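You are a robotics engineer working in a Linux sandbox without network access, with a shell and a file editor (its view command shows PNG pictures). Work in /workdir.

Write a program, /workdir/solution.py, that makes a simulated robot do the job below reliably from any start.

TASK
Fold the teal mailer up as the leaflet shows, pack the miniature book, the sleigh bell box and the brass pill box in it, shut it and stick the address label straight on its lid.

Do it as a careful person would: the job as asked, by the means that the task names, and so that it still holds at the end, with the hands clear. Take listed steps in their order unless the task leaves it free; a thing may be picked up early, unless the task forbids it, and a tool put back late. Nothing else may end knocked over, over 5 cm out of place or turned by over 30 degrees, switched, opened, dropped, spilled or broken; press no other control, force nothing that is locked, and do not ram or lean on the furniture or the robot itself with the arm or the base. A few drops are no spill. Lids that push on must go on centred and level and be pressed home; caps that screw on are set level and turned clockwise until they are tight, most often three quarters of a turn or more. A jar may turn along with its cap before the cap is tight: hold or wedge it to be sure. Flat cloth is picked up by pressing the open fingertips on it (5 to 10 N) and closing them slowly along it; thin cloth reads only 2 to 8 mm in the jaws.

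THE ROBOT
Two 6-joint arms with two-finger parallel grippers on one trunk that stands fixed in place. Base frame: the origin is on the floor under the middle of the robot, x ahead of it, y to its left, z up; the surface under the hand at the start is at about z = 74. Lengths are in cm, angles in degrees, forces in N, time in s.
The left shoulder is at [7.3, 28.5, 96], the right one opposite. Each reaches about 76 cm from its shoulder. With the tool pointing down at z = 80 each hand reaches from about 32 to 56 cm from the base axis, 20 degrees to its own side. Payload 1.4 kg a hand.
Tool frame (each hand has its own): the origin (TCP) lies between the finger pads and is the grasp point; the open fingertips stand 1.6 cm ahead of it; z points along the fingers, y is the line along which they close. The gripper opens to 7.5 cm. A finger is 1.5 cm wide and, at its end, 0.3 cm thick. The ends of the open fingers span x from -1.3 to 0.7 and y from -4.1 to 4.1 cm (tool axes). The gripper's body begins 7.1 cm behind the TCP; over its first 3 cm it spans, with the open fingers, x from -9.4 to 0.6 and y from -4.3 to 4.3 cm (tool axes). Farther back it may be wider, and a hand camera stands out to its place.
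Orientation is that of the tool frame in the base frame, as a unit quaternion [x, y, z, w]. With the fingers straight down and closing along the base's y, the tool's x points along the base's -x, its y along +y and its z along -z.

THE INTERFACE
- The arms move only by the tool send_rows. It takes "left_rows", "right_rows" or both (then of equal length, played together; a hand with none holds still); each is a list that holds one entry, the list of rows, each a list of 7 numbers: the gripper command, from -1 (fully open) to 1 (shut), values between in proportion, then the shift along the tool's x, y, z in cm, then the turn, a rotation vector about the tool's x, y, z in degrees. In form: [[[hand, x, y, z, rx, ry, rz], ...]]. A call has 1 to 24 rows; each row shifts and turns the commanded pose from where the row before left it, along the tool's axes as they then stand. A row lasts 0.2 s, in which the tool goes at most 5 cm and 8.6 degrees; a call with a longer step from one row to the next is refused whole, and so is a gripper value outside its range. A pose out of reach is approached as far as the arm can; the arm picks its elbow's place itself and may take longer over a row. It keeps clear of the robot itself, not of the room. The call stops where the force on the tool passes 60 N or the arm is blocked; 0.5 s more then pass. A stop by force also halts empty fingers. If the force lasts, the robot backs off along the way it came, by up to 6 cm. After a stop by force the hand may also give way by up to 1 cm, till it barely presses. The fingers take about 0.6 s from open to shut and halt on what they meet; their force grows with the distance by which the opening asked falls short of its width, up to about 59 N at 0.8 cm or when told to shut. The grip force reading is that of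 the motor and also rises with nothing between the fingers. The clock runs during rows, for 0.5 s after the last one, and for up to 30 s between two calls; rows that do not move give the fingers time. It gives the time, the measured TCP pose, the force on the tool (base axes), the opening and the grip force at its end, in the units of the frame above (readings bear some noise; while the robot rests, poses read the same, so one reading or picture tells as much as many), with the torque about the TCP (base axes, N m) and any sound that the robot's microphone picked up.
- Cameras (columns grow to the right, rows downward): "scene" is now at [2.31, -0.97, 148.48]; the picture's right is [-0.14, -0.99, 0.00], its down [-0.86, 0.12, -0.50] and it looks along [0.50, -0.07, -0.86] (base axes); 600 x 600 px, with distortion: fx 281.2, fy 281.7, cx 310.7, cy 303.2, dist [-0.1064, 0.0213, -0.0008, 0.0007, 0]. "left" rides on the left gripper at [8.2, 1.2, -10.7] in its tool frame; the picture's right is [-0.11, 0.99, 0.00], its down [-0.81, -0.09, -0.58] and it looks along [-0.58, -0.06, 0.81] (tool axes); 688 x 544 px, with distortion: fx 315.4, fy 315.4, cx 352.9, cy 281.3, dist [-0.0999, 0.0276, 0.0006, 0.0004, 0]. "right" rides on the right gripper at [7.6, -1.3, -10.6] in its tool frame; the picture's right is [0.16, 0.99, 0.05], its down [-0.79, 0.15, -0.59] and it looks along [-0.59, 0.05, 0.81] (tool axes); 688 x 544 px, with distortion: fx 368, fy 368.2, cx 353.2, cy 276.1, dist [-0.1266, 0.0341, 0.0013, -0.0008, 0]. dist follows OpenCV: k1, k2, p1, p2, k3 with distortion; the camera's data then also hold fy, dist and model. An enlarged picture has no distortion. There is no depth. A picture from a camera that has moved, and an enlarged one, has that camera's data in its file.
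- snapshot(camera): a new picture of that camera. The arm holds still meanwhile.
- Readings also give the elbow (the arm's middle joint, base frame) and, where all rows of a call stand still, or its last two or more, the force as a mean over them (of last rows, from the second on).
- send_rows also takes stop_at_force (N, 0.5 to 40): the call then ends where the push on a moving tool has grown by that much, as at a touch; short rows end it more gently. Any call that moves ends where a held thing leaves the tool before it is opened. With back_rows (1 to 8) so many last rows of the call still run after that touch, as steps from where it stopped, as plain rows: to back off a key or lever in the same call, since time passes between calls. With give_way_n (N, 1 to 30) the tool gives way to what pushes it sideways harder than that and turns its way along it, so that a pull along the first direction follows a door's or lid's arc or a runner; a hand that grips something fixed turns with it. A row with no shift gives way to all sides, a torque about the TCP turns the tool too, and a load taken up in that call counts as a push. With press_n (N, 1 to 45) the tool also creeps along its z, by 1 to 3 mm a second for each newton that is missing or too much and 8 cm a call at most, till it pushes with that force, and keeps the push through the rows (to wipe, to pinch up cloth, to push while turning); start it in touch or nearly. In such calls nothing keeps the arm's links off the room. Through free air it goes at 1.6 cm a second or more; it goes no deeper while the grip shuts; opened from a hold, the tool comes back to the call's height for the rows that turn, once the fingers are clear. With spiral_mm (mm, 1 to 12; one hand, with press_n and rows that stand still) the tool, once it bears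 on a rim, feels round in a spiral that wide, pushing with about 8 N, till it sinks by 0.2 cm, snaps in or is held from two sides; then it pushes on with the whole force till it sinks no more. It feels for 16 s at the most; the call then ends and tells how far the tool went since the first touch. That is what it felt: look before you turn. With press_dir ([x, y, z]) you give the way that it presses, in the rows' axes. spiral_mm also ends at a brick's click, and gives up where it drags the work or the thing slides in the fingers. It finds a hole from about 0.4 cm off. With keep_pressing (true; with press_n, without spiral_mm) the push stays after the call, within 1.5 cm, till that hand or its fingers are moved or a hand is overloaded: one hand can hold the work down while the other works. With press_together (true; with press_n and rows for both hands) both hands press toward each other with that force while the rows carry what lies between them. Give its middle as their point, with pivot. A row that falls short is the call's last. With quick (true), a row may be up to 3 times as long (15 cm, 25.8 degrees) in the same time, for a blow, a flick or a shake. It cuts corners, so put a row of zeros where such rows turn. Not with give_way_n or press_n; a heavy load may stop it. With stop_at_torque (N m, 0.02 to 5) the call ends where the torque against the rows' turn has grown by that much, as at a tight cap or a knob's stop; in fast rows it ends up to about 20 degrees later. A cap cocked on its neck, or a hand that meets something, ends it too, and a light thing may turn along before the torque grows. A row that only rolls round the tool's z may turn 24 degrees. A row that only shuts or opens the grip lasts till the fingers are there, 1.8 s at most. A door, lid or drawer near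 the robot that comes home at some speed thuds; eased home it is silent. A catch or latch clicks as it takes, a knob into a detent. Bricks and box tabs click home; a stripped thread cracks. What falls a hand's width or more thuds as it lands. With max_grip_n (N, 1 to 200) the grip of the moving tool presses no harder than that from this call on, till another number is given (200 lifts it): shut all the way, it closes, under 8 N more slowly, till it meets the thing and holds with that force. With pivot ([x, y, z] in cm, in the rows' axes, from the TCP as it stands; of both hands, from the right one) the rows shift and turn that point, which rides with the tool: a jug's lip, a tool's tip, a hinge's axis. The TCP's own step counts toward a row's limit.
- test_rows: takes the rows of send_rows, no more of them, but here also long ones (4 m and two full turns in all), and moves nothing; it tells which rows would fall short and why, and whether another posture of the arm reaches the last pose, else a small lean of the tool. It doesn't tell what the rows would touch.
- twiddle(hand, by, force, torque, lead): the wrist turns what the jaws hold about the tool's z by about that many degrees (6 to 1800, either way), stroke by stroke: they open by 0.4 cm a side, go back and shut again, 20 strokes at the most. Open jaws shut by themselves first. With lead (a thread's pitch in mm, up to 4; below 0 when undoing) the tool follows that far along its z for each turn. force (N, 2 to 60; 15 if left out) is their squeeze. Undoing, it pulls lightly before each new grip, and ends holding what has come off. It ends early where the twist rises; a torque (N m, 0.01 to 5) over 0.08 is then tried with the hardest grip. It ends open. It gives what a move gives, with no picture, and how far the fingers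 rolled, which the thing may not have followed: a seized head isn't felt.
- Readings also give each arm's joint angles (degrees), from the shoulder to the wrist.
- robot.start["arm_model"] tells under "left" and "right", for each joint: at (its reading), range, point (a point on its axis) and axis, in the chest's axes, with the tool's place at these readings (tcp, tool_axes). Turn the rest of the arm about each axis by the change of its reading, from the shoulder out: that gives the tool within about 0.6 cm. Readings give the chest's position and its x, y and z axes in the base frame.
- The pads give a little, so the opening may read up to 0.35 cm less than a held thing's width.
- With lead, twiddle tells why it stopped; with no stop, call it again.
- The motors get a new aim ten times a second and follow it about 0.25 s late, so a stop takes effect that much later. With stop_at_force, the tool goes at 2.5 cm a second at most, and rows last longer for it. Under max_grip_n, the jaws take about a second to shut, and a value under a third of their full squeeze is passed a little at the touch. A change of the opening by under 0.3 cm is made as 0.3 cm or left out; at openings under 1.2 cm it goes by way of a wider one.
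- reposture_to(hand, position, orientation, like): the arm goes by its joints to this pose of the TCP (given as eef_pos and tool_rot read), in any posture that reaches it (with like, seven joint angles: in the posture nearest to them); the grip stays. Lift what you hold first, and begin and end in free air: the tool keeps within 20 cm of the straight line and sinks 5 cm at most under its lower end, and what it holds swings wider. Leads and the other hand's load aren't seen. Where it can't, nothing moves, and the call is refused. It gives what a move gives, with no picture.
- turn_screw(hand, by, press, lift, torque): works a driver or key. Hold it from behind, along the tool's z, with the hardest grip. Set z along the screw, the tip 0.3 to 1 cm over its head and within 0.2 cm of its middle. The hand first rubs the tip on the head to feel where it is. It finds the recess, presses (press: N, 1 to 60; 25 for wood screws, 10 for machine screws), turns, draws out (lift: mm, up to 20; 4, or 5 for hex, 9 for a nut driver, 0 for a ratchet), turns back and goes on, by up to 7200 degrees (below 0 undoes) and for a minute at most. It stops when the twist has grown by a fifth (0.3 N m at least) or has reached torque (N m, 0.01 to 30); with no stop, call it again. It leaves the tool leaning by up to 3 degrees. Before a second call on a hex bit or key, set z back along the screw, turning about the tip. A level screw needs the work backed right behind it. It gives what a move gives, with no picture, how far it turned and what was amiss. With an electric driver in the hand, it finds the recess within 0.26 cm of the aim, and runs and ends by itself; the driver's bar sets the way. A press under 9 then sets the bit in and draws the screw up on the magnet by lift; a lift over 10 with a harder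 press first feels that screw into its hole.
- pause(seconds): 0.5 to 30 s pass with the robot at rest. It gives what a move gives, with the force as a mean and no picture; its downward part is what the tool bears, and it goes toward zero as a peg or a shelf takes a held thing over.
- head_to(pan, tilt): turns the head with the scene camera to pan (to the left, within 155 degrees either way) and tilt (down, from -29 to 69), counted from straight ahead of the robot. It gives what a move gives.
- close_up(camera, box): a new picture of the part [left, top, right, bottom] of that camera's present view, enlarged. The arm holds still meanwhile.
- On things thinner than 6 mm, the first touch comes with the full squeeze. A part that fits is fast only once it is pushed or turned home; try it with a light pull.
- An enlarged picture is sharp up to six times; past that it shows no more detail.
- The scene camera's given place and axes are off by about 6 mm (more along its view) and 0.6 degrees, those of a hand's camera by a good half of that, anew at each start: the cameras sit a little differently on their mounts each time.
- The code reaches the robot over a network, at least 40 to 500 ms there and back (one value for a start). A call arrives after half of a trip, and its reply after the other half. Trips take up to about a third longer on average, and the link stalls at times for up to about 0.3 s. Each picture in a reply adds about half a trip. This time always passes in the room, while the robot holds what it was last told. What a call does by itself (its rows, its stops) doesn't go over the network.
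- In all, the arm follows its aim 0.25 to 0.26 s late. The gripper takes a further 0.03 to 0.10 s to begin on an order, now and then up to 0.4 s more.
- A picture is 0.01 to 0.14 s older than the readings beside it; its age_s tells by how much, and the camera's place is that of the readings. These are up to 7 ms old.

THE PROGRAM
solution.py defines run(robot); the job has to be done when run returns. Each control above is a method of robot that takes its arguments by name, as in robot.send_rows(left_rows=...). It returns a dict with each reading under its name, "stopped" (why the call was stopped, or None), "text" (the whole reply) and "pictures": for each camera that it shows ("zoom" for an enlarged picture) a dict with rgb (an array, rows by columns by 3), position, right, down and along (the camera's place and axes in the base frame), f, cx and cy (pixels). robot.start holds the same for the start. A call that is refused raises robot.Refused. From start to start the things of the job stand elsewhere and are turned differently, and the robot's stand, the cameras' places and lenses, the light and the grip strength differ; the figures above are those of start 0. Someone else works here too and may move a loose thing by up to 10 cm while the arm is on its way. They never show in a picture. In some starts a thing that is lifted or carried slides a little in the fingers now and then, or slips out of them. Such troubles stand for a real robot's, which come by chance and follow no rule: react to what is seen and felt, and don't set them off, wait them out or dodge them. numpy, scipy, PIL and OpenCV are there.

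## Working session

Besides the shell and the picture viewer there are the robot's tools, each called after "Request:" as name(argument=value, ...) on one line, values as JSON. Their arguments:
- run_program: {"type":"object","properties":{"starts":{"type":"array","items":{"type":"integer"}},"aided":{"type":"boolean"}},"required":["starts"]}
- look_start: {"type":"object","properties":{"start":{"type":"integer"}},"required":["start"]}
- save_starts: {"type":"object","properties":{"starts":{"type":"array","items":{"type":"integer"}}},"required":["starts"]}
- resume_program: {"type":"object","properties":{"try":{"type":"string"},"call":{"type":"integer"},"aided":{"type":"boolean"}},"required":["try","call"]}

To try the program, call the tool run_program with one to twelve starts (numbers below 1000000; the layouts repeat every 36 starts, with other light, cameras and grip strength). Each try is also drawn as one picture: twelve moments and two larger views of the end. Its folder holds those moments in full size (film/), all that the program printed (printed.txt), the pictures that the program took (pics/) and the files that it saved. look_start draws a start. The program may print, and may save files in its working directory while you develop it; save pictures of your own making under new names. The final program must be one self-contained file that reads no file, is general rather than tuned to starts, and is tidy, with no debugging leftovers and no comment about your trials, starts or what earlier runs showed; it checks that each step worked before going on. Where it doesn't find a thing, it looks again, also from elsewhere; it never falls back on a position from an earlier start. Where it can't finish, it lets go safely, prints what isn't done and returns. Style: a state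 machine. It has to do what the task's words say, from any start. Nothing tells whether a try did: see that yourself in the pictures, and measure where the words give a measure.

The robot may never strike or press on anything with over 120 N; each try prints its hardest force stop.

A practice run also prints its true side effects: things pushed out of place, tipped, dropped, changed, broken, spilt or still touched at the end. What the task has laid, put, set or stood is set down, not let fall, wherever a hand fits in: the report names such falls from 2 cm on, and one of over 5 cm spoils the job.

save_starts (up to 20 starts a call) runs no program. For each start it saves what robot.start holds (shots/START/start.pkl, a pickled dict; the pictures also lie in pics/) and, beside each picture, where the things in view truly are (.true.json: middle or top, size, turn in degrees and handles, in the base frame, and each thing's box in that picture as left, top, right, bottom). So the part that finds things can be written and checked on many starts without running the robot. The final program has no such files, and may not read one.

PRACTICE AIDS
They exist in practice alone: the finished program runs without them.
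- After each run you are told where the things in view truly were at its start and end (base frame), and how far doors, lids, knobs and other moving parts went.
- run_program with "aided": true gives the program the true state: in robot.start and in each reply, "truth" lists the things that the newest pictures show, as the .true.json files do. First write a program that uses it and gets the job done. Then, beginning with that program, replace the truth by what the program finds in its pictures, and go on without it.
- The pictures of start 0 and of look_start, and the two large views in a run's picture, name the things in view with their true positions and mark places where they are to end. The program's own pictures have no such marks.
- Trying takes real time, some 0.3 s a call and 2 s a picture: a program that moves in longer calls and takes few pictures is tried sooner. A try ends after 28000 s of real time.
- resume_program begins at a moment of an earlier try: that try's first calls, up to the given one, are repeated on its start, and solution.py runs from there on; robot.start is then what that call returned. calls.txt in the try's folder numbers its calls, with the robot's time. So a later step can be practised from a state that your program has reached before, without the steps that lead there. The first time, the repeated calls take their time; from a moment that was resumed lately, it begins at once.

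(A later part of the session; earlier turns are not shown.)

```bash
cd /workdir && wc -l src/*.py && cat src/g_fold.py
```

```text
    46 src/a_base.py
    50 src/b_arm.py
   113 src/c_model.py
   299 src/d_rig.py
   382 src/e_vision.py
   182 src/f_job.py
   234 src/g_0hand.py
   339 src/g_fold.py
   114 src/h_pack.py
   144 src/i_lid.py
   156 src/j_label.py
    86 src/k_main.py
    12 src/y_try.py
    71 src/z_dev.py
  2228 total


class Folding(Handling):
    """The steps that turn the blank into an open box."""

    def pry_wing(self, thrust):
        """Bends the lid's right wing up by the friction of a fingertip on its edge, easing the thrust as it rises."""
        arm, crease, R = self.rig.right, Crease(("wing", 1), {}, 19.6), turn(Y, 8) @ hand((0, -28), 78)
        spot, angle = fingertip(R, X, 5.5), max(self.mailer.angles["wing", 1], 0)

        def edge(out, up, inward=0.0, down=0.0):
            return self.station(crease.at(0, WING + out, up - CARD), R, 5.5, -inward * X - down * Z, spot)

        def lifted(a, out=0.0, inward=0.0, up=0.0):
            return self.station(hinge + (WING + out) * crease.out(a), R, 5.5, up * crease.out(a + 90) - inward * crease.out(a), spot)

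        def fingertip_now():
            return apply(inv(self.mailer.T) @ arm.pose(), spot)

        self.swing({arm: edge(1.0, 4.0)})
        self.work(arm, [edge(0.9, 0.45), edge(0.8, 0, 0, 1)], 3)
        self.work(arm, [edge(-0.2, 0, 2.5, down) for down in (1, 1, 1, 2)], 1.5)
        self.work(arm, [edge(-0.2, 0, thrust - 1, down) for down in (3.5, 3.5, 2, 1)], 3)
        self.feel('pushed', arm)
        hinge, up = fingertip_now() - WING * crease.out(angle), 0.5
        for _ in range(18):
            self.work(arm, [lifted(angle + 4, 0, np.interp(angle, (14, 26), (thrust, 5.5)), up)] * 2, 3)
            chord = fingertip_now() - hinge
            self.feel(f'up {up:.1f} {angle:.0f}', arm)
            if abs(np.linalg.norm(chord) - WING) > 0.8:
                break
            before, angle = angle, math.degrees(math.atan2(chord[2], chord[0]))
            up += 0.6 * (angle - before < 6)
            if angle > 44:
                break
        self.peek(f'pry {angle:.0f}', arm)
        self.work(arm, [edge(-0.8, 3.0, 1.5), edge(0.7, 3.6), edge(1.0, 6.0)], 4)

    def lift_wing(self):
        """Leaves the lid's right wing raised far enough for the fingers to take hold of it."""
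        wing = ("wing", 1)
        self.look({"front": (0, 100), "back": (0, 100), wing: (-10, 110)})
        if self.mailer.angles["back"] < 10 and self.mailer.angles[wing] < 15:
            self.pin(self.rig.left, (-5, 17), hand((-25, -28), 75))
            for thrust in (9.5, 11.0, 12.0, 12.0):
                self.pry_wing(thrust if self.mailer.angles[wing] < 4 else 5.5)
                self.look({wing: (0, 110)}, arms=[self.rig.right])
                if self.mailer.angles[wing] >= 15:
                    break
            self.withdraw(-1)
        return self.mailer.angles["back"] >= 10 or self.mailer.angles[wing] >= 15

    def on_wing(self, back, depth=2.3, opening=0.0, push=0.0, tip=0.0):
        """The right hand's station on the lid's wing, with the blank tipped up about its front crease."""
        wing, skew = (np.interp(back + tip, (0, 30, 60, 90, 115, 140), row)
                      for row in ((29, 27, 20, 10, -6, -26 - 6 * self.attempt), (-15, -12, -2, 10, 17, 22)))
        places = folded({"back": back, "lid": 3 * push, ("wing", 1): wing + tip / 10})
        R = places["wing", 1][:3, :3] @ pointing(turn(Z, skew) @ X, Y)
        point = apply(places["wing", 1], (14.05 - depth, 18.6, CARD / 2))
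        R = max((turn(Z, -swerve) @ R for swerve in range(0, 25, 3)),
                key=lambda R: min(self.rig.right.joints_for(self.station(point, R).pose)[1], 8))
        tipped = about(-HALF_WIDE * Y, X, tip)
        return self.station(apply(tipped, point), tipped[:3, :3] @ R, opening, push * (tipped @ places["lid"])[:3, 2])

    def pinch_wing(self, back):
        arm, wing = self.rig.right, ("wing", 1)
        slope = max(np.interp(back, (0, 60), (30, 12)), self.mailer.angles[wing] - 12)
        R = turn(X, back) @ turn(Y, -slope) @ pointing(turn(Z, np.interp(back, (20, 90), (-15, 10))) @ X, Y)
        edge = Crease(wing, self.mailer.angles, 18.1).at(self.mailer.angles[wing], WING, -0.55 - 0.8 * (back > 10))

        def near(depth, opening):
            return self.station(edge + depth * R[:, 2], R, opening, spot=fingertip(R, turn(X, back) @ -Z, opening))

        self.swing({arm: near(-3, 3.0)})
        self.work(arm, [near(-1, 3.0), near(2.2, 3.0)], 3)
        if self.shut(arm, [near(2.2, 1.2), self.on_wing(back)], 18, 2) < 0.1:
            raise Trouble("the fingers miss the lid's wing")

    def release_wing(self, back):
        self.rig.move({self.rig.right: [self.on_wing(back, opening=2.5)] * 4 + [self.on_wing(back, -3, 2.5)]}, 6, max_grip_n=200)

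    def crease_front(self):
        """Pins the front wall and tips the rest of the blank up by the wing, which leaves the wall a little raised."""
        arm = self.rig.right
        if self.mailer.angles["front"] < 14:
            self.pin(self.rig.left, (-3, -7.8), hand((-22, -10), 30), force=22)
            self.pinch_wing(0)
            top = 42 + 4 * self.attempt
            self.work(arm, [self.on_wing(7 * share, push=1.3 * share, tip=tip)
                            for share, tip in ((0.5, 6), (1, 14), (1, 24), (1, 33), (1, top))], 5)
            self.peek('tipped', arm)
            self.rig.wait(3)
            self.work(arm, [self.on_wing(3, tip=30), self.on_wing(0, tip=20)], 5)
            self.withdraw(-1)
            self.rig.move({arm: [self.on_wing(0, tip=tip) for tip in (10, 0)]}, 5)
            self.release_wing(0)
            self.withdraw(1)
            self.look({"front": (0, 60), ("wing", 1): (15, 40)}, 3)
        return self.mailer.angles["front"] >= 12

    def raise_front(self):
        arm, start = self.rig.right, self.mailer.angles["front"]
        crease, R = Crease("front", {}, 2.5), hand((20, -16), 180)

        def on(a, gap=0.0, push=0.0):
            shaft, overlap = max(a, 74), np.interp(a, (70, 130), (2.1, 1.1))
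            point = crease.at(a, 6.24) - overlap * crease.out(shaft) - 0.35 * crease.out(shaft + 90) - gap * Y
            return self.station(np.r_[point[:2], max(point[2], 0.3)], R, 0.0, push * crease.out(max(a + 90, 140)))

        if start <= 68:
            self.pin(self.rig.left, (1, 4.5), hand((-40, -3), 75), force=24)
            self.swing({arm: raised(on(start, 1.5), 4)})
            self.work(arm, [on(start, 1.2), on(start)], 4)
            self.work(arm, [on(a, push=5.5 + 0.5 * self.attempt) for a in np.linspace(start + 3, 141, 11)], 3)
            self.peek('over', arm)
            self.rig.wait(15)
            self.work(arm, [on(a) for a in range(140, 59, -20)] + [backed(on(60), 5)], 6)
            self.withdraw(1, -1)
            self.look({"front": (0, 110)})
        return self.mailer.angles["front"] > 68

    def raise_back(self):
        arm, back = self.rig.right, max(self.mailer.angles["back"], 0)
        self.pin(self.rig.left, (-4, -1), hand((-25, -22), 85))
        self.pinch_wing(back)
        self.work(arm, [self.on_wing(max(angle, back), push=2.6) for angle in (8, 20, 30, 45, 60, 78)], 5)
        self.peek(78, arm)
        self.work(arm, [self.on_wing(60, push=1), self.on_wing(max(42, back))], 5)
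        self.mailer.angles.update({"back": max(42, back), ("wing", 1): 19})
        self.withdraw(-1)
        self.pin(self.rig.left, (-21.8, -0.6), hand((-17, 0), 0), OPEN, 30)
        self.work(arm, [self.on_wing(max(angle, back), push=2.3) for angle in (55, 70, 85, 100, 115, 128, 139)], 5)
        self.peek(139, arm)
        self.rig.wait(12)
        self.work(arm, [self.on_wing(angle) for angle in (130, 115, 100, 85)], 6)
        self.release_wing(85)
        self.mailer.angles["back"] = 78
        self.withdraw(1, -1)
        self.look({"front": (50, 110), "back": (0, 110), ("wing", 1): (-20, 40)}, 3)
        return self.mailer.angles["back"] > 64 and self.mailer.angles["wing", 1] < 10 + self.attempt

    def push_ear(self, ear, over):
        """Swings an ear to an angle, holds it there and lets it spring back."""
        (kind, s), arm, start = ear, self.arms[ear[1]], self.mailer.angles[ear]
        front = kind == "front ear"
        crease = Crease(ear, self.mailer.angles, -7.0 if front else 7.0)
        fixtures = Boxes(self.fixtures.values())

        def leaning(back, angle, gap=0.0, force=0.0, beyond=0.0):
            leans = ((40, -12, 98), (55, -8, 120)) if front else ((35, back, 93), (50, -33, 53))
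            R = sided(s, *(np.interp(angle, (0, 160), pair) for pair in zip(*leans)))
            radius = np.interp(angle, (0, 90, 150), (3.5, 3.8, 4.3)) + beyond
            return self.station(crease.at(angle, radius, -0.6 - gap), R, 0.0, force * crease.out(angle + 90))

        back = max((5, 0, -5, -10), key=lambda back: min(arm.room(leaning(back, start, 1.2).pose, fixtures), 2.5))
        on, gap = partial(leaning, back), 1.3 - 0.04 * back
        self.swing({arm: raised(on(start, gap, beyond=4), 3)})
        self.work(arm, [on(start, gap), on(start)], 6)
        self.work(arm, [on(angle, force=1.6) for angle in np.linspace(start + 12, over, 8)], 4)
        self.peek(f'ear {back}', arm)
        self.rig.wait(5)
        self.work(arm, [on(angle) for angle in np.linspace(over - 15, 70, 4)] + [backed(on(70), 7)], 7)

    def fold_ears(self, s):
        ears = {("front ear", s): 156, ("back ear", s): 162}
        self.look(dict.fromkeys(ears, (-10, 130)))
        loose = [ear for ear in ears if self.mailer.angles[ear] < 84]
        if loose:
            self.slide_box((-7, 7), ROOM_FOR_EARS if s < 0 else flipped(ROOM_FOR_EARS))
            self.pin(self.arms[-s], (-2.5 * s, -1), sided(-s, 0, -25), 5.0)
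            for ear in loose:
                self.push_ear(ear, ears[ear] + 3 * self.attempt)
                self.mailer.angles[ear] = 92
            self.withdraw(s, -s)
            self.look({"front": (40, 100), "back": (40, 100), **dict.fromkeys(ears, (0, 130))})
        return all(self.mailer.angles[ear] >= 84 - 2 * self.attempt for ear in ears)

    def behind_flap(self, s, angle, radius=10.3, force=0.0):
        """The shut fingertips' station on a circle about a side flap's lowest crease."""
        crease, R = Crease(("outer", s), {}, -0.3), sided(s, np.interp(angle, (20, 110), (38, 20)), -22)
        return self.station(crease.at(angle, radius), R, 0.0, force * crease.out(angle + 90))

    def look_at_side(self, s):
        self.look({("outer", s): (0, 92), ("top", s): (0, 100), ("inner", s): (0, 110)})

    def raise_flap(self, s):
        """Tips the box up by its front wall, gets the other hand's fingertips under a side flap and bends that up."""
        arm, holder, on = self.arms[s], self.arms[-s], partial(self.behind_flap, s)
        self.look_at_side(s)
        if self.mailer.angles["outer", s] < 25:
            self.grip_front(-s)
            self.swing({arm: on(20, 16.5)})
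            self.rig.move({holder: [self.on_front(-s, tip=4.5)] * 3, arm: [on(15, 15.5), on(3, 14.2), on(4, 12.0)]}, 4)
            self.peek('under', arm)
            self.rig.move({holder: [self.on_front(-s, tip=4.5), self.on_front(-s, down=6.0)],
                           arm: [on(12, 11.0, 0.5), on(25, force=1.5)]}, 3)
            self.work(arm, [on(angle, force=1.5) for angle in (35, 50, 65, 80, 92)], 4)
            self.peek('bent', arm)
            self.work(arm, [on(70), on(45), on(25, 15)], 8)
            self.release_front(-s)
            self.withdraw(s)
            self.look_at_side(s)
        return self.mailer.angles["outer", s] >= 25

    def press_ears(self, s):
        """Stands the front and back walls upright by pressing the fingers' flanks down on the two ears of one side."""
        arm, walls, place = self.arms[s], ("front", "back"), self.mailer.T
        creases = [*walls, *((wall + " ear", s) for wall in walls)]

        def spots(angles, along):
            places = folded(dict(zip(creases, angles)))
            x, y = np.array([12.42, 11.76]) + along * np.array([2.48, -1.36])
            return [apply(places[ear], (s * x, way * y, CARD / 2)) for ear, way in zip(creases[2:], (-1, 1))]

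        def on(angles, force=0.0, lift=0.0, shift=0.0):
            near, far = spots(angles, along)
            R = turn(np.cross(Y, unit(far - near)), math.degrees(1)) @ sided(s, 45, 0, 0)
            return self.station((near + far) / 2 + (shift, 0, lift - 0.025 * force), R, np.linalg.norm(far - near) - 0.25, -force * Z, FLANK)

        start, goal = np.array([self.mailer.angles[name] for name in creases]), np.array([88.0, 88.0, 91.0, 91.0])
        along = next((t for t in np.arange(0.3, 1, 0.02) if np.linalg.norm(np.subtract(*spots(start, t))) < 7.6), 1.0)
        force, shift = 17.0, 0.0
        self.swing({arm: on(start, lift=7)})
        self.rig.move({arm: [on(start, lift=1.0)]})
        self.rig.move({arm: [on(start + share * (goal - start), share * force) for share in np.linspace(0, 1, 9)]}, 2)
        for tolerance in (3, 4, 5, 7):
            self.peek(f'pressed {force:.0f} {shift:.1f}', arm)
            self.look(dict.fromkeys(walls, (50, 100)), arms=self.arms.values())
            lack = 88 - np.array([self.mailer.angles[wall] for wall in walls])
            if apart(place, self.mailer.T)[0] > 0.8 or np.abs(lack).max() > 15:
                break
            if np.abs(lack).max() < tolerance:
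                return
            goal[:2], force = np.minimum(goal[:2] + 0.7 * lack, 95), min(force + 1.2 * lack.mean(), 26)
            shift += (inv(place) @ (on(goal, force).pose - arm.pose()))[0, 3]
            self.rig.move({arm: [on(goal, force, shift=shift)] * 5}, 2)
        raise Trouble("the front and back walls do not stand upright")

    def roll_side(self, s):
        """Stands a side wall up and rolls its inner half over the ears, while the other hand holds the mailer."""
        arm, self.rig.clicks = self.arms[s], 0

        def rolling(angle, lean, gap=9.0):
            top, radius = min(angle - 12, 90), np.interp(angle, (62, 85, 102, 135, 150), (3.6, 2.4, 2.0, 3.0, 4.2))
            force = 13 / (radius + 0.3)
            roll = Crease(("inner", s), {("outer", s): 89, ("top", s): top}, -0.3)
            point, R = roll.at(angle - top, radius, -0.15), sided(s, lean, -25)
            opening = min(OPEN, (HALF_LONG + CARD / 2 + gap - s * point[0]) / math.cos(math.radians(lean)))
            return self.station(point, R, opening, force * roll.out(angle - top + 90) * [angle < 90, 1, 1], fingertip(R, -s * X, opening))

        def gathering(angle, force=0.0):
            crease, R = Crease(("outer", s), {}, -0.3), sided(s, np.interp(angle, (40, 89), (45, 18)), -25)
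            return self.station(crease.at(angle, 5.0, -0.2), R, OPEN, force * crease.out(angle + 90), fingertip(R, s * X, OPEN))

        def pinching(opening, lean, down=0.0):
            R = sided(s, -lean, -25)
            return self.station((10.1 * s, -0.3, 1.1), R, opening, 0.1 * lean * s * X - down * Z, fingertip(R, s * X, max(opening, 1.1)))

        def palming(lift, opening, force=0.0):
            return self.station((EAR_X * s, -3.3, 6.7 + lift - 0.02 * force), sided(s, 0, -46), opening, -force * Z, PALM)

        start = self.mailer.angles["outer", s]
        if self.mailer.angles["top", s] + self.mailer.angles["inner", s] > 70:
            self.swing({arm: raised(gathering(start - 25), 7)})
            self.work(arm, [gathering(start - 25), gathering(start - 5)], 6)
            self.work(arm, [gathering(angle, 2.5) for angle in np.linspace(start + 5, 89, 4)], 3)
        else:
            self.swing({arm: self.behind_flap(s, start - 15, 13)})
            self.work(arm, [self.behind_flap(s, angle, force=force) for angle, force in np.linspace((start - 10, 0), (108, 1.2), 6)], 4)
            self.work(arm, [rolling(62, 20)], 1.5)
            self.work(arm, [rolling(75, 24), rolling(85, 27), rolling(85, 27, 0)], 3)
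        self.peek('rolling', arm)
        self.work(arm, [rolling(102, 24, 0), rolling(118, 15, 0), rolling(135, 6, 0.1)], 2)
        self.peek('135', arm)
        self.work(arm, [rolling(150, 1, 0.2), *[pinching(3.6, 2, 2.5)] * 3], 2)
        self.peek('low', arm)
        for force in (22, 36, 60):
            self.rig.move({arm: [pinching(0.0, lean, 1) for lean in np.repeat([2, -5, 2], [6, 2, 4])]}, 1, max_grip_n=force)
            self.peek('squeezed', arm)
            if arm.opening < 1.15:
                break
        if not 0.6 < arm.opening < 1.15:
            raise Trouble("a side wall does not roll over")
        self.mailer.angles.update({"front": 89, "back": 90, ("outer", s): 90, ("top", s): 90, ("inner", s): 90,
                                   ("front ear", s): 90, ("back ear", s): 90})
        self.rig.move({arm: [pinching(1.5, 2)] * 4})
        for grip, force in ((8, 14), (14, 22), (8, 28), (22, 32)):
            self.rig.move({arm: [palming(0.8, 1.5)] * 3}, 2, PALM)
            self.shut(arm, [palming(0.8, 0.0)], grip)
            self.peek('leaned', arm)
            self.rig.move({arm: [palming(0, 0.0, force)] * 5}, 2, PALM)
            self.peek(f'palm {force} {apply(inv(self.mailer.T) @ arm.pose(), PALM).round(1)}', arm)
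            if self.rig.clicks >= 2:
                break
        self.rig.move({arm: [*[palming(0, 2.5, 3)] * 4, palming(2, 4), palming(8, 4)]}, 5, PALM, max_grip_n=200)
        self.withdraw(s, -s)
        log('clicks', self.rig.clicks)
        if self.rig.clicks < 2:
            self.look_at_side(s)
        angles = self.mailer.angles
        return angles["outer", s] > 82 and angles["top", s] + angles["inner", s] > 170

    def first_side(self):
        self.look({(ear, s): (70, 120) for ear in ("front ear", "back ear") for s in (-1, 1)})
        self.look({"front": (40, 100), "back": (40, 100)})
        self.press_ears(-1)
        return self.roll_side(1)

    def second_side(self):
        self.pin(self.rig.right, (5.5, -0.5), sided(1, 10, -23))
        return self.roll_side(-1)

    def on_front(self, s, opening=0.0, height=3.4, tip=0.0, down=0.0):
        """A hand's station astride the front wall, with the box tipped toward that hand's side."""
        angle, tipped = min(self.mailer.angles["front"], 90), about(20 * s * X, s * Y, tip)
        R = tipped[:3, :3] @ turn(X, 90 - angle) @ sided(s, 20, 0, 180)
        return self.station(apply(tipped, Crease("front", {}, -1.8 * s).at(angle, height)), R, opening, -down * Z)

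    def grip_front(self, s):
        arm = self.arms[s]
        self.swing({arm: self.on_front(s, 4.5, 11)})
        self.rig.move({arm: [self.on_front(s, 4.5)]}, 6)
        if not 0.1 < self.shut(arm, [self.on_front(s)], 22) < 0.8:
            raise Trouble("the fingers miss the front wall")

    def release_front(self, s):
        self.rig.move({self.arms[s]: [self.on_front(s), *[self.on_front(s, 4.0)] * 5, self.on_front(s, 4.0, 11)]}, max_grip_n=200)
        self.withdraw(s)

    def slide_box(self, span, room):
        """Takes the box by its front wall and slides it, facing the robot, to where it has room."""
        goal = self.work_place(40.5, span, room)
        if not self.lies_at(goal, 1.2):
            self.grip_front(1)
            self.mailer.T = goal
            self.rig.move({self.rig.right: [self.on_front(1)] * 4}, 5)
            self.release_front(1)
            self.look()
        return self.lies_at(goal, 2)
```

```bash
cd /workdir && cat src/g_0hand.py
```

```text
def sided(side, outward, back, heading=90.0):
    """A hand's orientation in the mailer's frame, given for the right hand and mirrored for the left."""
    return hand((side * outward, back), 90 + side * (heading - 90))


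def pointing(wrist, bulge):
    """The orientation with the wrist in one direction from the fingertips and the bulge toward another."""
    z = -unit(wrist)
    x = -unit(bulge - z * (z @ bulge))
    return np.c_[x, np.cross(z, x), z]


def fingertip(R, toward, opening):
    """The inner corner of the finger that lies farther along a direction."""
    return TIP + np.sign(R[:, 1] @ toward) * opening / 2 * Y


class Crease:
    """Places and directions about one panel's crease, in the mailer's frame."""

    def __init__(self, name, angles, along):
        parent, point, outward, _ = PANELS[name]
        place = folded(angles)[parent]
        self.centre = apply(place, np.array([*point, CARD / 2]) + along * np.abs(np.cross(outward, Z)))
        self.flat, self.up = place[:3, :3] @ outward, place[:3, 2]

    def out(self, angle):
        return polar(1, angle) @ [self.flat, self.up]

    def at(self, angle, radius, lift=0.0):
        return self.centre + radius * self.out(angle) + lift * self.out(angle + 90)


def flipped(room):
    return [(-x, *rest) for x, *rest in room]


# Free space that the hands need beside the mailer, as balls (x, y, z, radius) in its frame.
ROOM_FOR_BACK = [(-25, y, 4, 1.5) for y in (-5, 4)] + [(-34, 0, 10.4, 2.8), (-32, -3, 18, 5), (23, 7, 4.5, 2.6)]
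ROOM_FOR_EARS = [(-24, y, 7, 4) for y in (-14, -6, 6)] + [(-25, 16, 9, 5), (-27, 16, 15, 5)]
ROOM_FOR_FLAP = [(26, y, 1, 1.2) for y in (-2, 2)] + [(32, y, 7, 3.7) for y in (-12, -6, 0, 8)]
ROOM_FOR_PACKING = [(19, y, 1, 3) for y in (-6, 0, 6, 12)]
ROOM_FOR_LID = [(-27, y, 12.5, 3) for y in (2, 8, 14)] + [(-16, y, 3, 3) for y in (-6, 0, 6)]
# Nooks in the blank's edge that take a fingertip: x, y, z and the direction in which each opens.
NOOKS = {s: [(s * x, y, 0, 90 + s * (way - 90)) for x, y, way in
             ((15.7, -6.85, -45), (11.2, 12.65, 22), (15.7, 6.85, 45), (9.5, 23.5, 37))] for s in (-1, 1)}
NOOK_PAIRS = [(NOOKS[-1][1], NOOKS[1][1])] + [(NOOKS[s][0], other) for s in (-1, 1) for other in NOOKS[-s][1:]]


class Handling(Bench):
    """Ways to hold the mailer and to move it about."""

    def station(self, point, R, opening=None, push=(0, 0, 0), spot=TIP):
        """A station that is given in the mailer's frame."""
        return Station(self.mailer.T @ tip_at(point, R, spot), opening, self.mailer.T[:3, :3] @ push)

    def pin(self, arm, point, R, opening=0.0, force=26.0):
        """Presses the mailer onto the table with a hand's fingertips."""
        point = np.array([*point, CARD][:3])
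        R = max((turn(X, -lean) @ R for lean in range(0, 16, 3)),
                key=lambda R: min(arm.camera_room(self.station(point, R, push=-force * Z)), 1.2))
        for _ in range(3):
            place = self.mailer.T
            self.swing({arm: self.station(point + 6 * Z - 4 * R[:, 2], R, opening)})
            self.look(slide=1.0)
            if apart(place, self.mailer.T)[0] < 1.5:
                break
        self.sight(arm)
        self.rig.move({arm: [self.station(point + 1.5 * Z, R)]})
        self.rig.move({arm: [self.station(point - 0.5 * Z, R)]}, 3)
        for load in (8, force):
            self.feel(f'pin before {load}', arm)
            self.rig.move({arm: [self.station(point - 0.65 * Z, R, push=-load * Z)]}, 4)
            if apart(arm.pose() @ pose(p=TIP), arm.aim @ pose(p=TIP))[0] > 2.2:
                raise Trouble("the fingertips slip off the mailer")
        self.feel('pinned', arm)

    def withdraw(self, *sides):
        """Takes hands to rest one after the other, first lifting one that pins the mailer."""
        for arm in map(self.arms.get, sides):
            if arm.push[2] < 0:
                self.rig.move({arm: [pose(p=shift) @ arm.aim for shift in (0.6 * Z, 2 * Z, 7 * Z - 4 * arm.aim[:3, 2])]})
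            self.rest(arm)

    def shut(self, arm, stations, force, speed=10.0):
        """Shuts a hand along stations with a limited force; gives the opening once the fingers stand still."""
        self.rig.move({arm: stations + stations[-1:] * 4}, speed, max_grip_n=force)
        for _ in range(4):
            before = arm.opening
            self.rig.move({arm: stations[-1:] * 3})
            log('shut', before, arm.opening)
            if before - arm.opening < 0.06:
                break
        return arm.opening

    def work(self, arm, stations, speed):
        """Moves one hand while the other, which pins the mailer, leans against half of its push."""
        other = self.arms[-arm.side]
        braces = [Station(other.aim, None, np.r_[-0.5 * np.asarray(push)[:2], other.push[2]]) for _, _, push in stations]
        self.rig.move({arm: stations, other: braces}, speed)

    def steer(self, arm, stations, speed, until=lambda: False):
        """Works along stations until a condition holds, adding to each push most of what held the hand back before."""
        extra = np.zeros(3)
        for T, opening, push in stations:
            self.work(arm, [Station(T, opening, push + extra)], speed)
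            self.peek(f'steer {(arm.pose() - arm.aim)[:3, 3].round(1)}', arm)
            if until():
                return True
            extra = np.clip(extra + 0.7 * (arm.pushing() - arm.push), -5, 5)
        return False

    def clearance(self, room):
        """A function that tells for a place by how much the mailer and the room beside it run into things."""
        places = np.array([*folded(self.mailer.angles).values()])
        rim = [(*apply(places[k], point), 1.8) for point, k in zip(RIM[::5], RIM_PANEL[::5]) if math.hypot(*point[:2]) > 10]
        balls = np.array(rim + list(room))
        weights = np.repeat([2.0, 1.0], [len(rim), len(room)])
        pillars = [(Boxes([(frame, np.vstack([corners + 99 * Z, corners - 99 * Z]))]),
                    apply(frame, corners)[:, 2].max() - self.table) for frame, corners in self.fixtures.values()]

        def crowding(T):
            overlap = weights * np.max([np.minimum(balls[:, 3] - pillar.gaps(apply(T, balls[:, :3])), 4 * (top + balls[:, 3] - balls[:, 2]))
                              for pillar, top in pillars], axis=0)
            return sum(part.max(initial=0) ** 2 for part in (overlap[balls[:, 0] > 0], overlap[balls[:, 0] <= 0]))

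        return crowding

    def best_place(self, ideal, room, yaws=(0,)):
        """The place near an ideal one that leaves the most room."""
        crowding = self.clearance(room)

        def shifted(x, y, yaw):
            return twist([x, y, 0, 0, 0, yaw], ideal[:3, 3]) @ ideal

        return shifted(*min(product(range(0, 4), range(-20, 23), yaws),
                            key=lambda move: crowding(shifted(*move)) + np.square(np.divide(move, (3, 18, 6))).sum()))

    def plan_drag(self, goal, pairs):
        """Chooses a pair of holds, and for each hand the most upright orientation that has room."""
        places = [self.mailer.T, goal]
        obstacles, halfway = [self.obstacles(place=place) for place in places], between(*places, 0.5)

        def hooks(arm, hold, line):
            swivel = math.degrees(math.atan2(*(apply(halfway, hold[:3]) - arm.kinematics.base)[1::-1]))
            for heading, lean in product(range(-90, 91, 30), (-12, 0, 8, 16, 24, 32)):
                R = turn(Z, swivel) @ hand((-lean, 0), heading)
                merit = min(1.5, np.linalg.norm(line) / 2 - np.abs(unit(line) @ R) @ (10.7, 4, 0))
                if merit > 0:
                    merit = min(merit, *(arm.room(tip_at(apply(place, hold[:3] + lift * Z), R), around)
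                                         for place, around in zip(places, obstacles) for lift in (0, 5)))
                    yield merit - 0.03 * abs(lean) - 0.2 * abs(unit(line) @ R[:, 0]), (hold, R)

        plans = []
        for rank, pair in enumerate(pairs):
            holds = sorted(np.array(pair), key=lambda hold: -apply(halfway, hold[:3])[1])
            line = halfway[:3, :3] @ (holds[0] - holds[1])[:3]
            if unit(line)[1] > 0.55:
                merits, chosen = zip(*(max(hooks(arm, hold, line), key=lambda found: found[0])
                                       for arm, hold in zip(self.arms.values(), holds)))
                plans.append((min(merits) + unit(line)[1] - 0.3 * (rank > 0), dict(zip(self.arms.values(), chosen))))
        if not plans:
            raise Trouble("the mailer offers no hold for both hands")
        log('plan', *[(round(float(m), 1), *[(*h[:2].tolist(), round(math.degrees(math.acos(-R[2, 2] * .999999)))) for h, R in p.values()]) for m, p in sorted(plans, key=lambda p: -p[0])[:1]])
        return max(plans, key=lambda plan: plan[0])[1]

    def drag(self, goal, pairs, squeeze=0.0):
        """Slides the mailer to a place between both hands' fingertips, which skim the table without rubbing on it."""
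        start, hooks = self.mailer.T, self.plan_drag(goal, pairs)
        lifts = dict.fromkeys(hooks, 0.0)

        def on(arm, share, out=0.0, lift=0.0, down=0.0):
            (hold, R), T = hooks[arm], between(start, goal, share)
            outward, lowest = T[:3, :3] @ turn(Z, hold[3]) @ X, TIP - np.clip(3 * R[2], -1, 1) * (0.4, 0.2, 0)
            return Station(tip_at(apply(T, hold[:3]) + out * outward + (lift + lifts[arm]) * Z, R, lowest),
                           0.0, -down * Z - squeeze * (out == 0) * outward)

        def both(steps, speed):
            self.rig.move({arm: [on(arm, *step) for step in steps] for arm in hooks}, speed)

        self.swing({arm: on(arm, 0, 1.5, 6) for arm in hooks})
        both([(0, 1.5, 1.2)], 10)
        both([(0, 1.5, 0), (0, 1.5, -0.4, 1.0)], 2)
        levels = {arm: arm.pose()[2, 3] + 0.05 for arm in hooks}
        lifts.update({arm: levels[arm] - on(arm, 0).pose[2, 3] for arm in hooks})
        log('touch', np.array([*lifts.values()]))
        travel = 0.1 + max(apart(on(arm, 0).pose, on(arm, 1).pose)[0] for arm in hooks)
        shares = np.linspace(0, 1 + 0.3 / travel, math.ceil(travel / 1.5) + 1)
        for step in [(0, 1.5), *zip(shares), (shares[-1],)]:
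            both([step], 3)
            log('skim', *[np.r_[(arm.pose() - arm.aim)[:2, 3], arm.pose()[2, 3] - levels[arm], lifts[arm]] for arm in hooks])
            for arm in hooks:
                height = arm.pose()[2, 3] - levels[arm]
                if np.linalg.norm((arm.aim - arm.pose())[:2, 3]) > 0.7:
                    lifts[arm] += 0.1
                    levels[arm] += max(height, 0)
                elif height > 0.13:
                    lifts[arm] -= height - 0.07
        both([(1, 0.6), (1, 1.0, 1.0)], 3)
        both([(1, 1.5, 7)], 12)
        self.mailer.T = goal
        self.rest(*hooks)
        self.look(slide=3)
        log('dragged', goal[:2, 3], rotvec(goal)[2], truth_text())

    def work_place(self, nearest, span, room):
        """A place nearby, within a span from right to left if it can be, where the mailer faces the robot."""
        self.look()
        x, y = np.clip(apply(self.mailer.T, 5 * Y)[:2] - (5, 0), (nearest, span[0]), (43, span[1]))
        goal = self.best_place(pose(turn(Z, -90), (x, y, self.table)), room, range(-9, 10, 3))
        log('goal', goal[:2, 3], rotvec(goal)[2])
        return goal

    def lies_at(self, goal, slack=1.0):
        return np.divide(apart(self.mailer.T, goal), (1.3, 3.5)).max() < slack

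    def place_blank(self):
        """Turns the blank to face the robot, stroke by stroke, and slides it to where it has room."""
        if self.mailer.angles["front"] > 60:
            return self.slide_box((-3, 5), ROOM_FOR_BACK)
        goal, slack = self.work_place(39.5, (-3, 5), ROOM_FOR_BACK), 1.0
        for _ in range(8):
            if self.lies_at(goal, slack):
                return True
            step, askew = goal, apart(self.mailer.T, goal)[1]
            if askew > 40:
                middle = pose(p=5 * Y)
                step = self.best_place(between(self.mailer.T @ middle, goal @ middle, 1 / math.ceil(askew / 40)) @ inv(middle), [])
            elif self.lies_at(goal, 4):
                slack += 0.5
            self.drag(step, NOOK_PAIRS)
        return False
```

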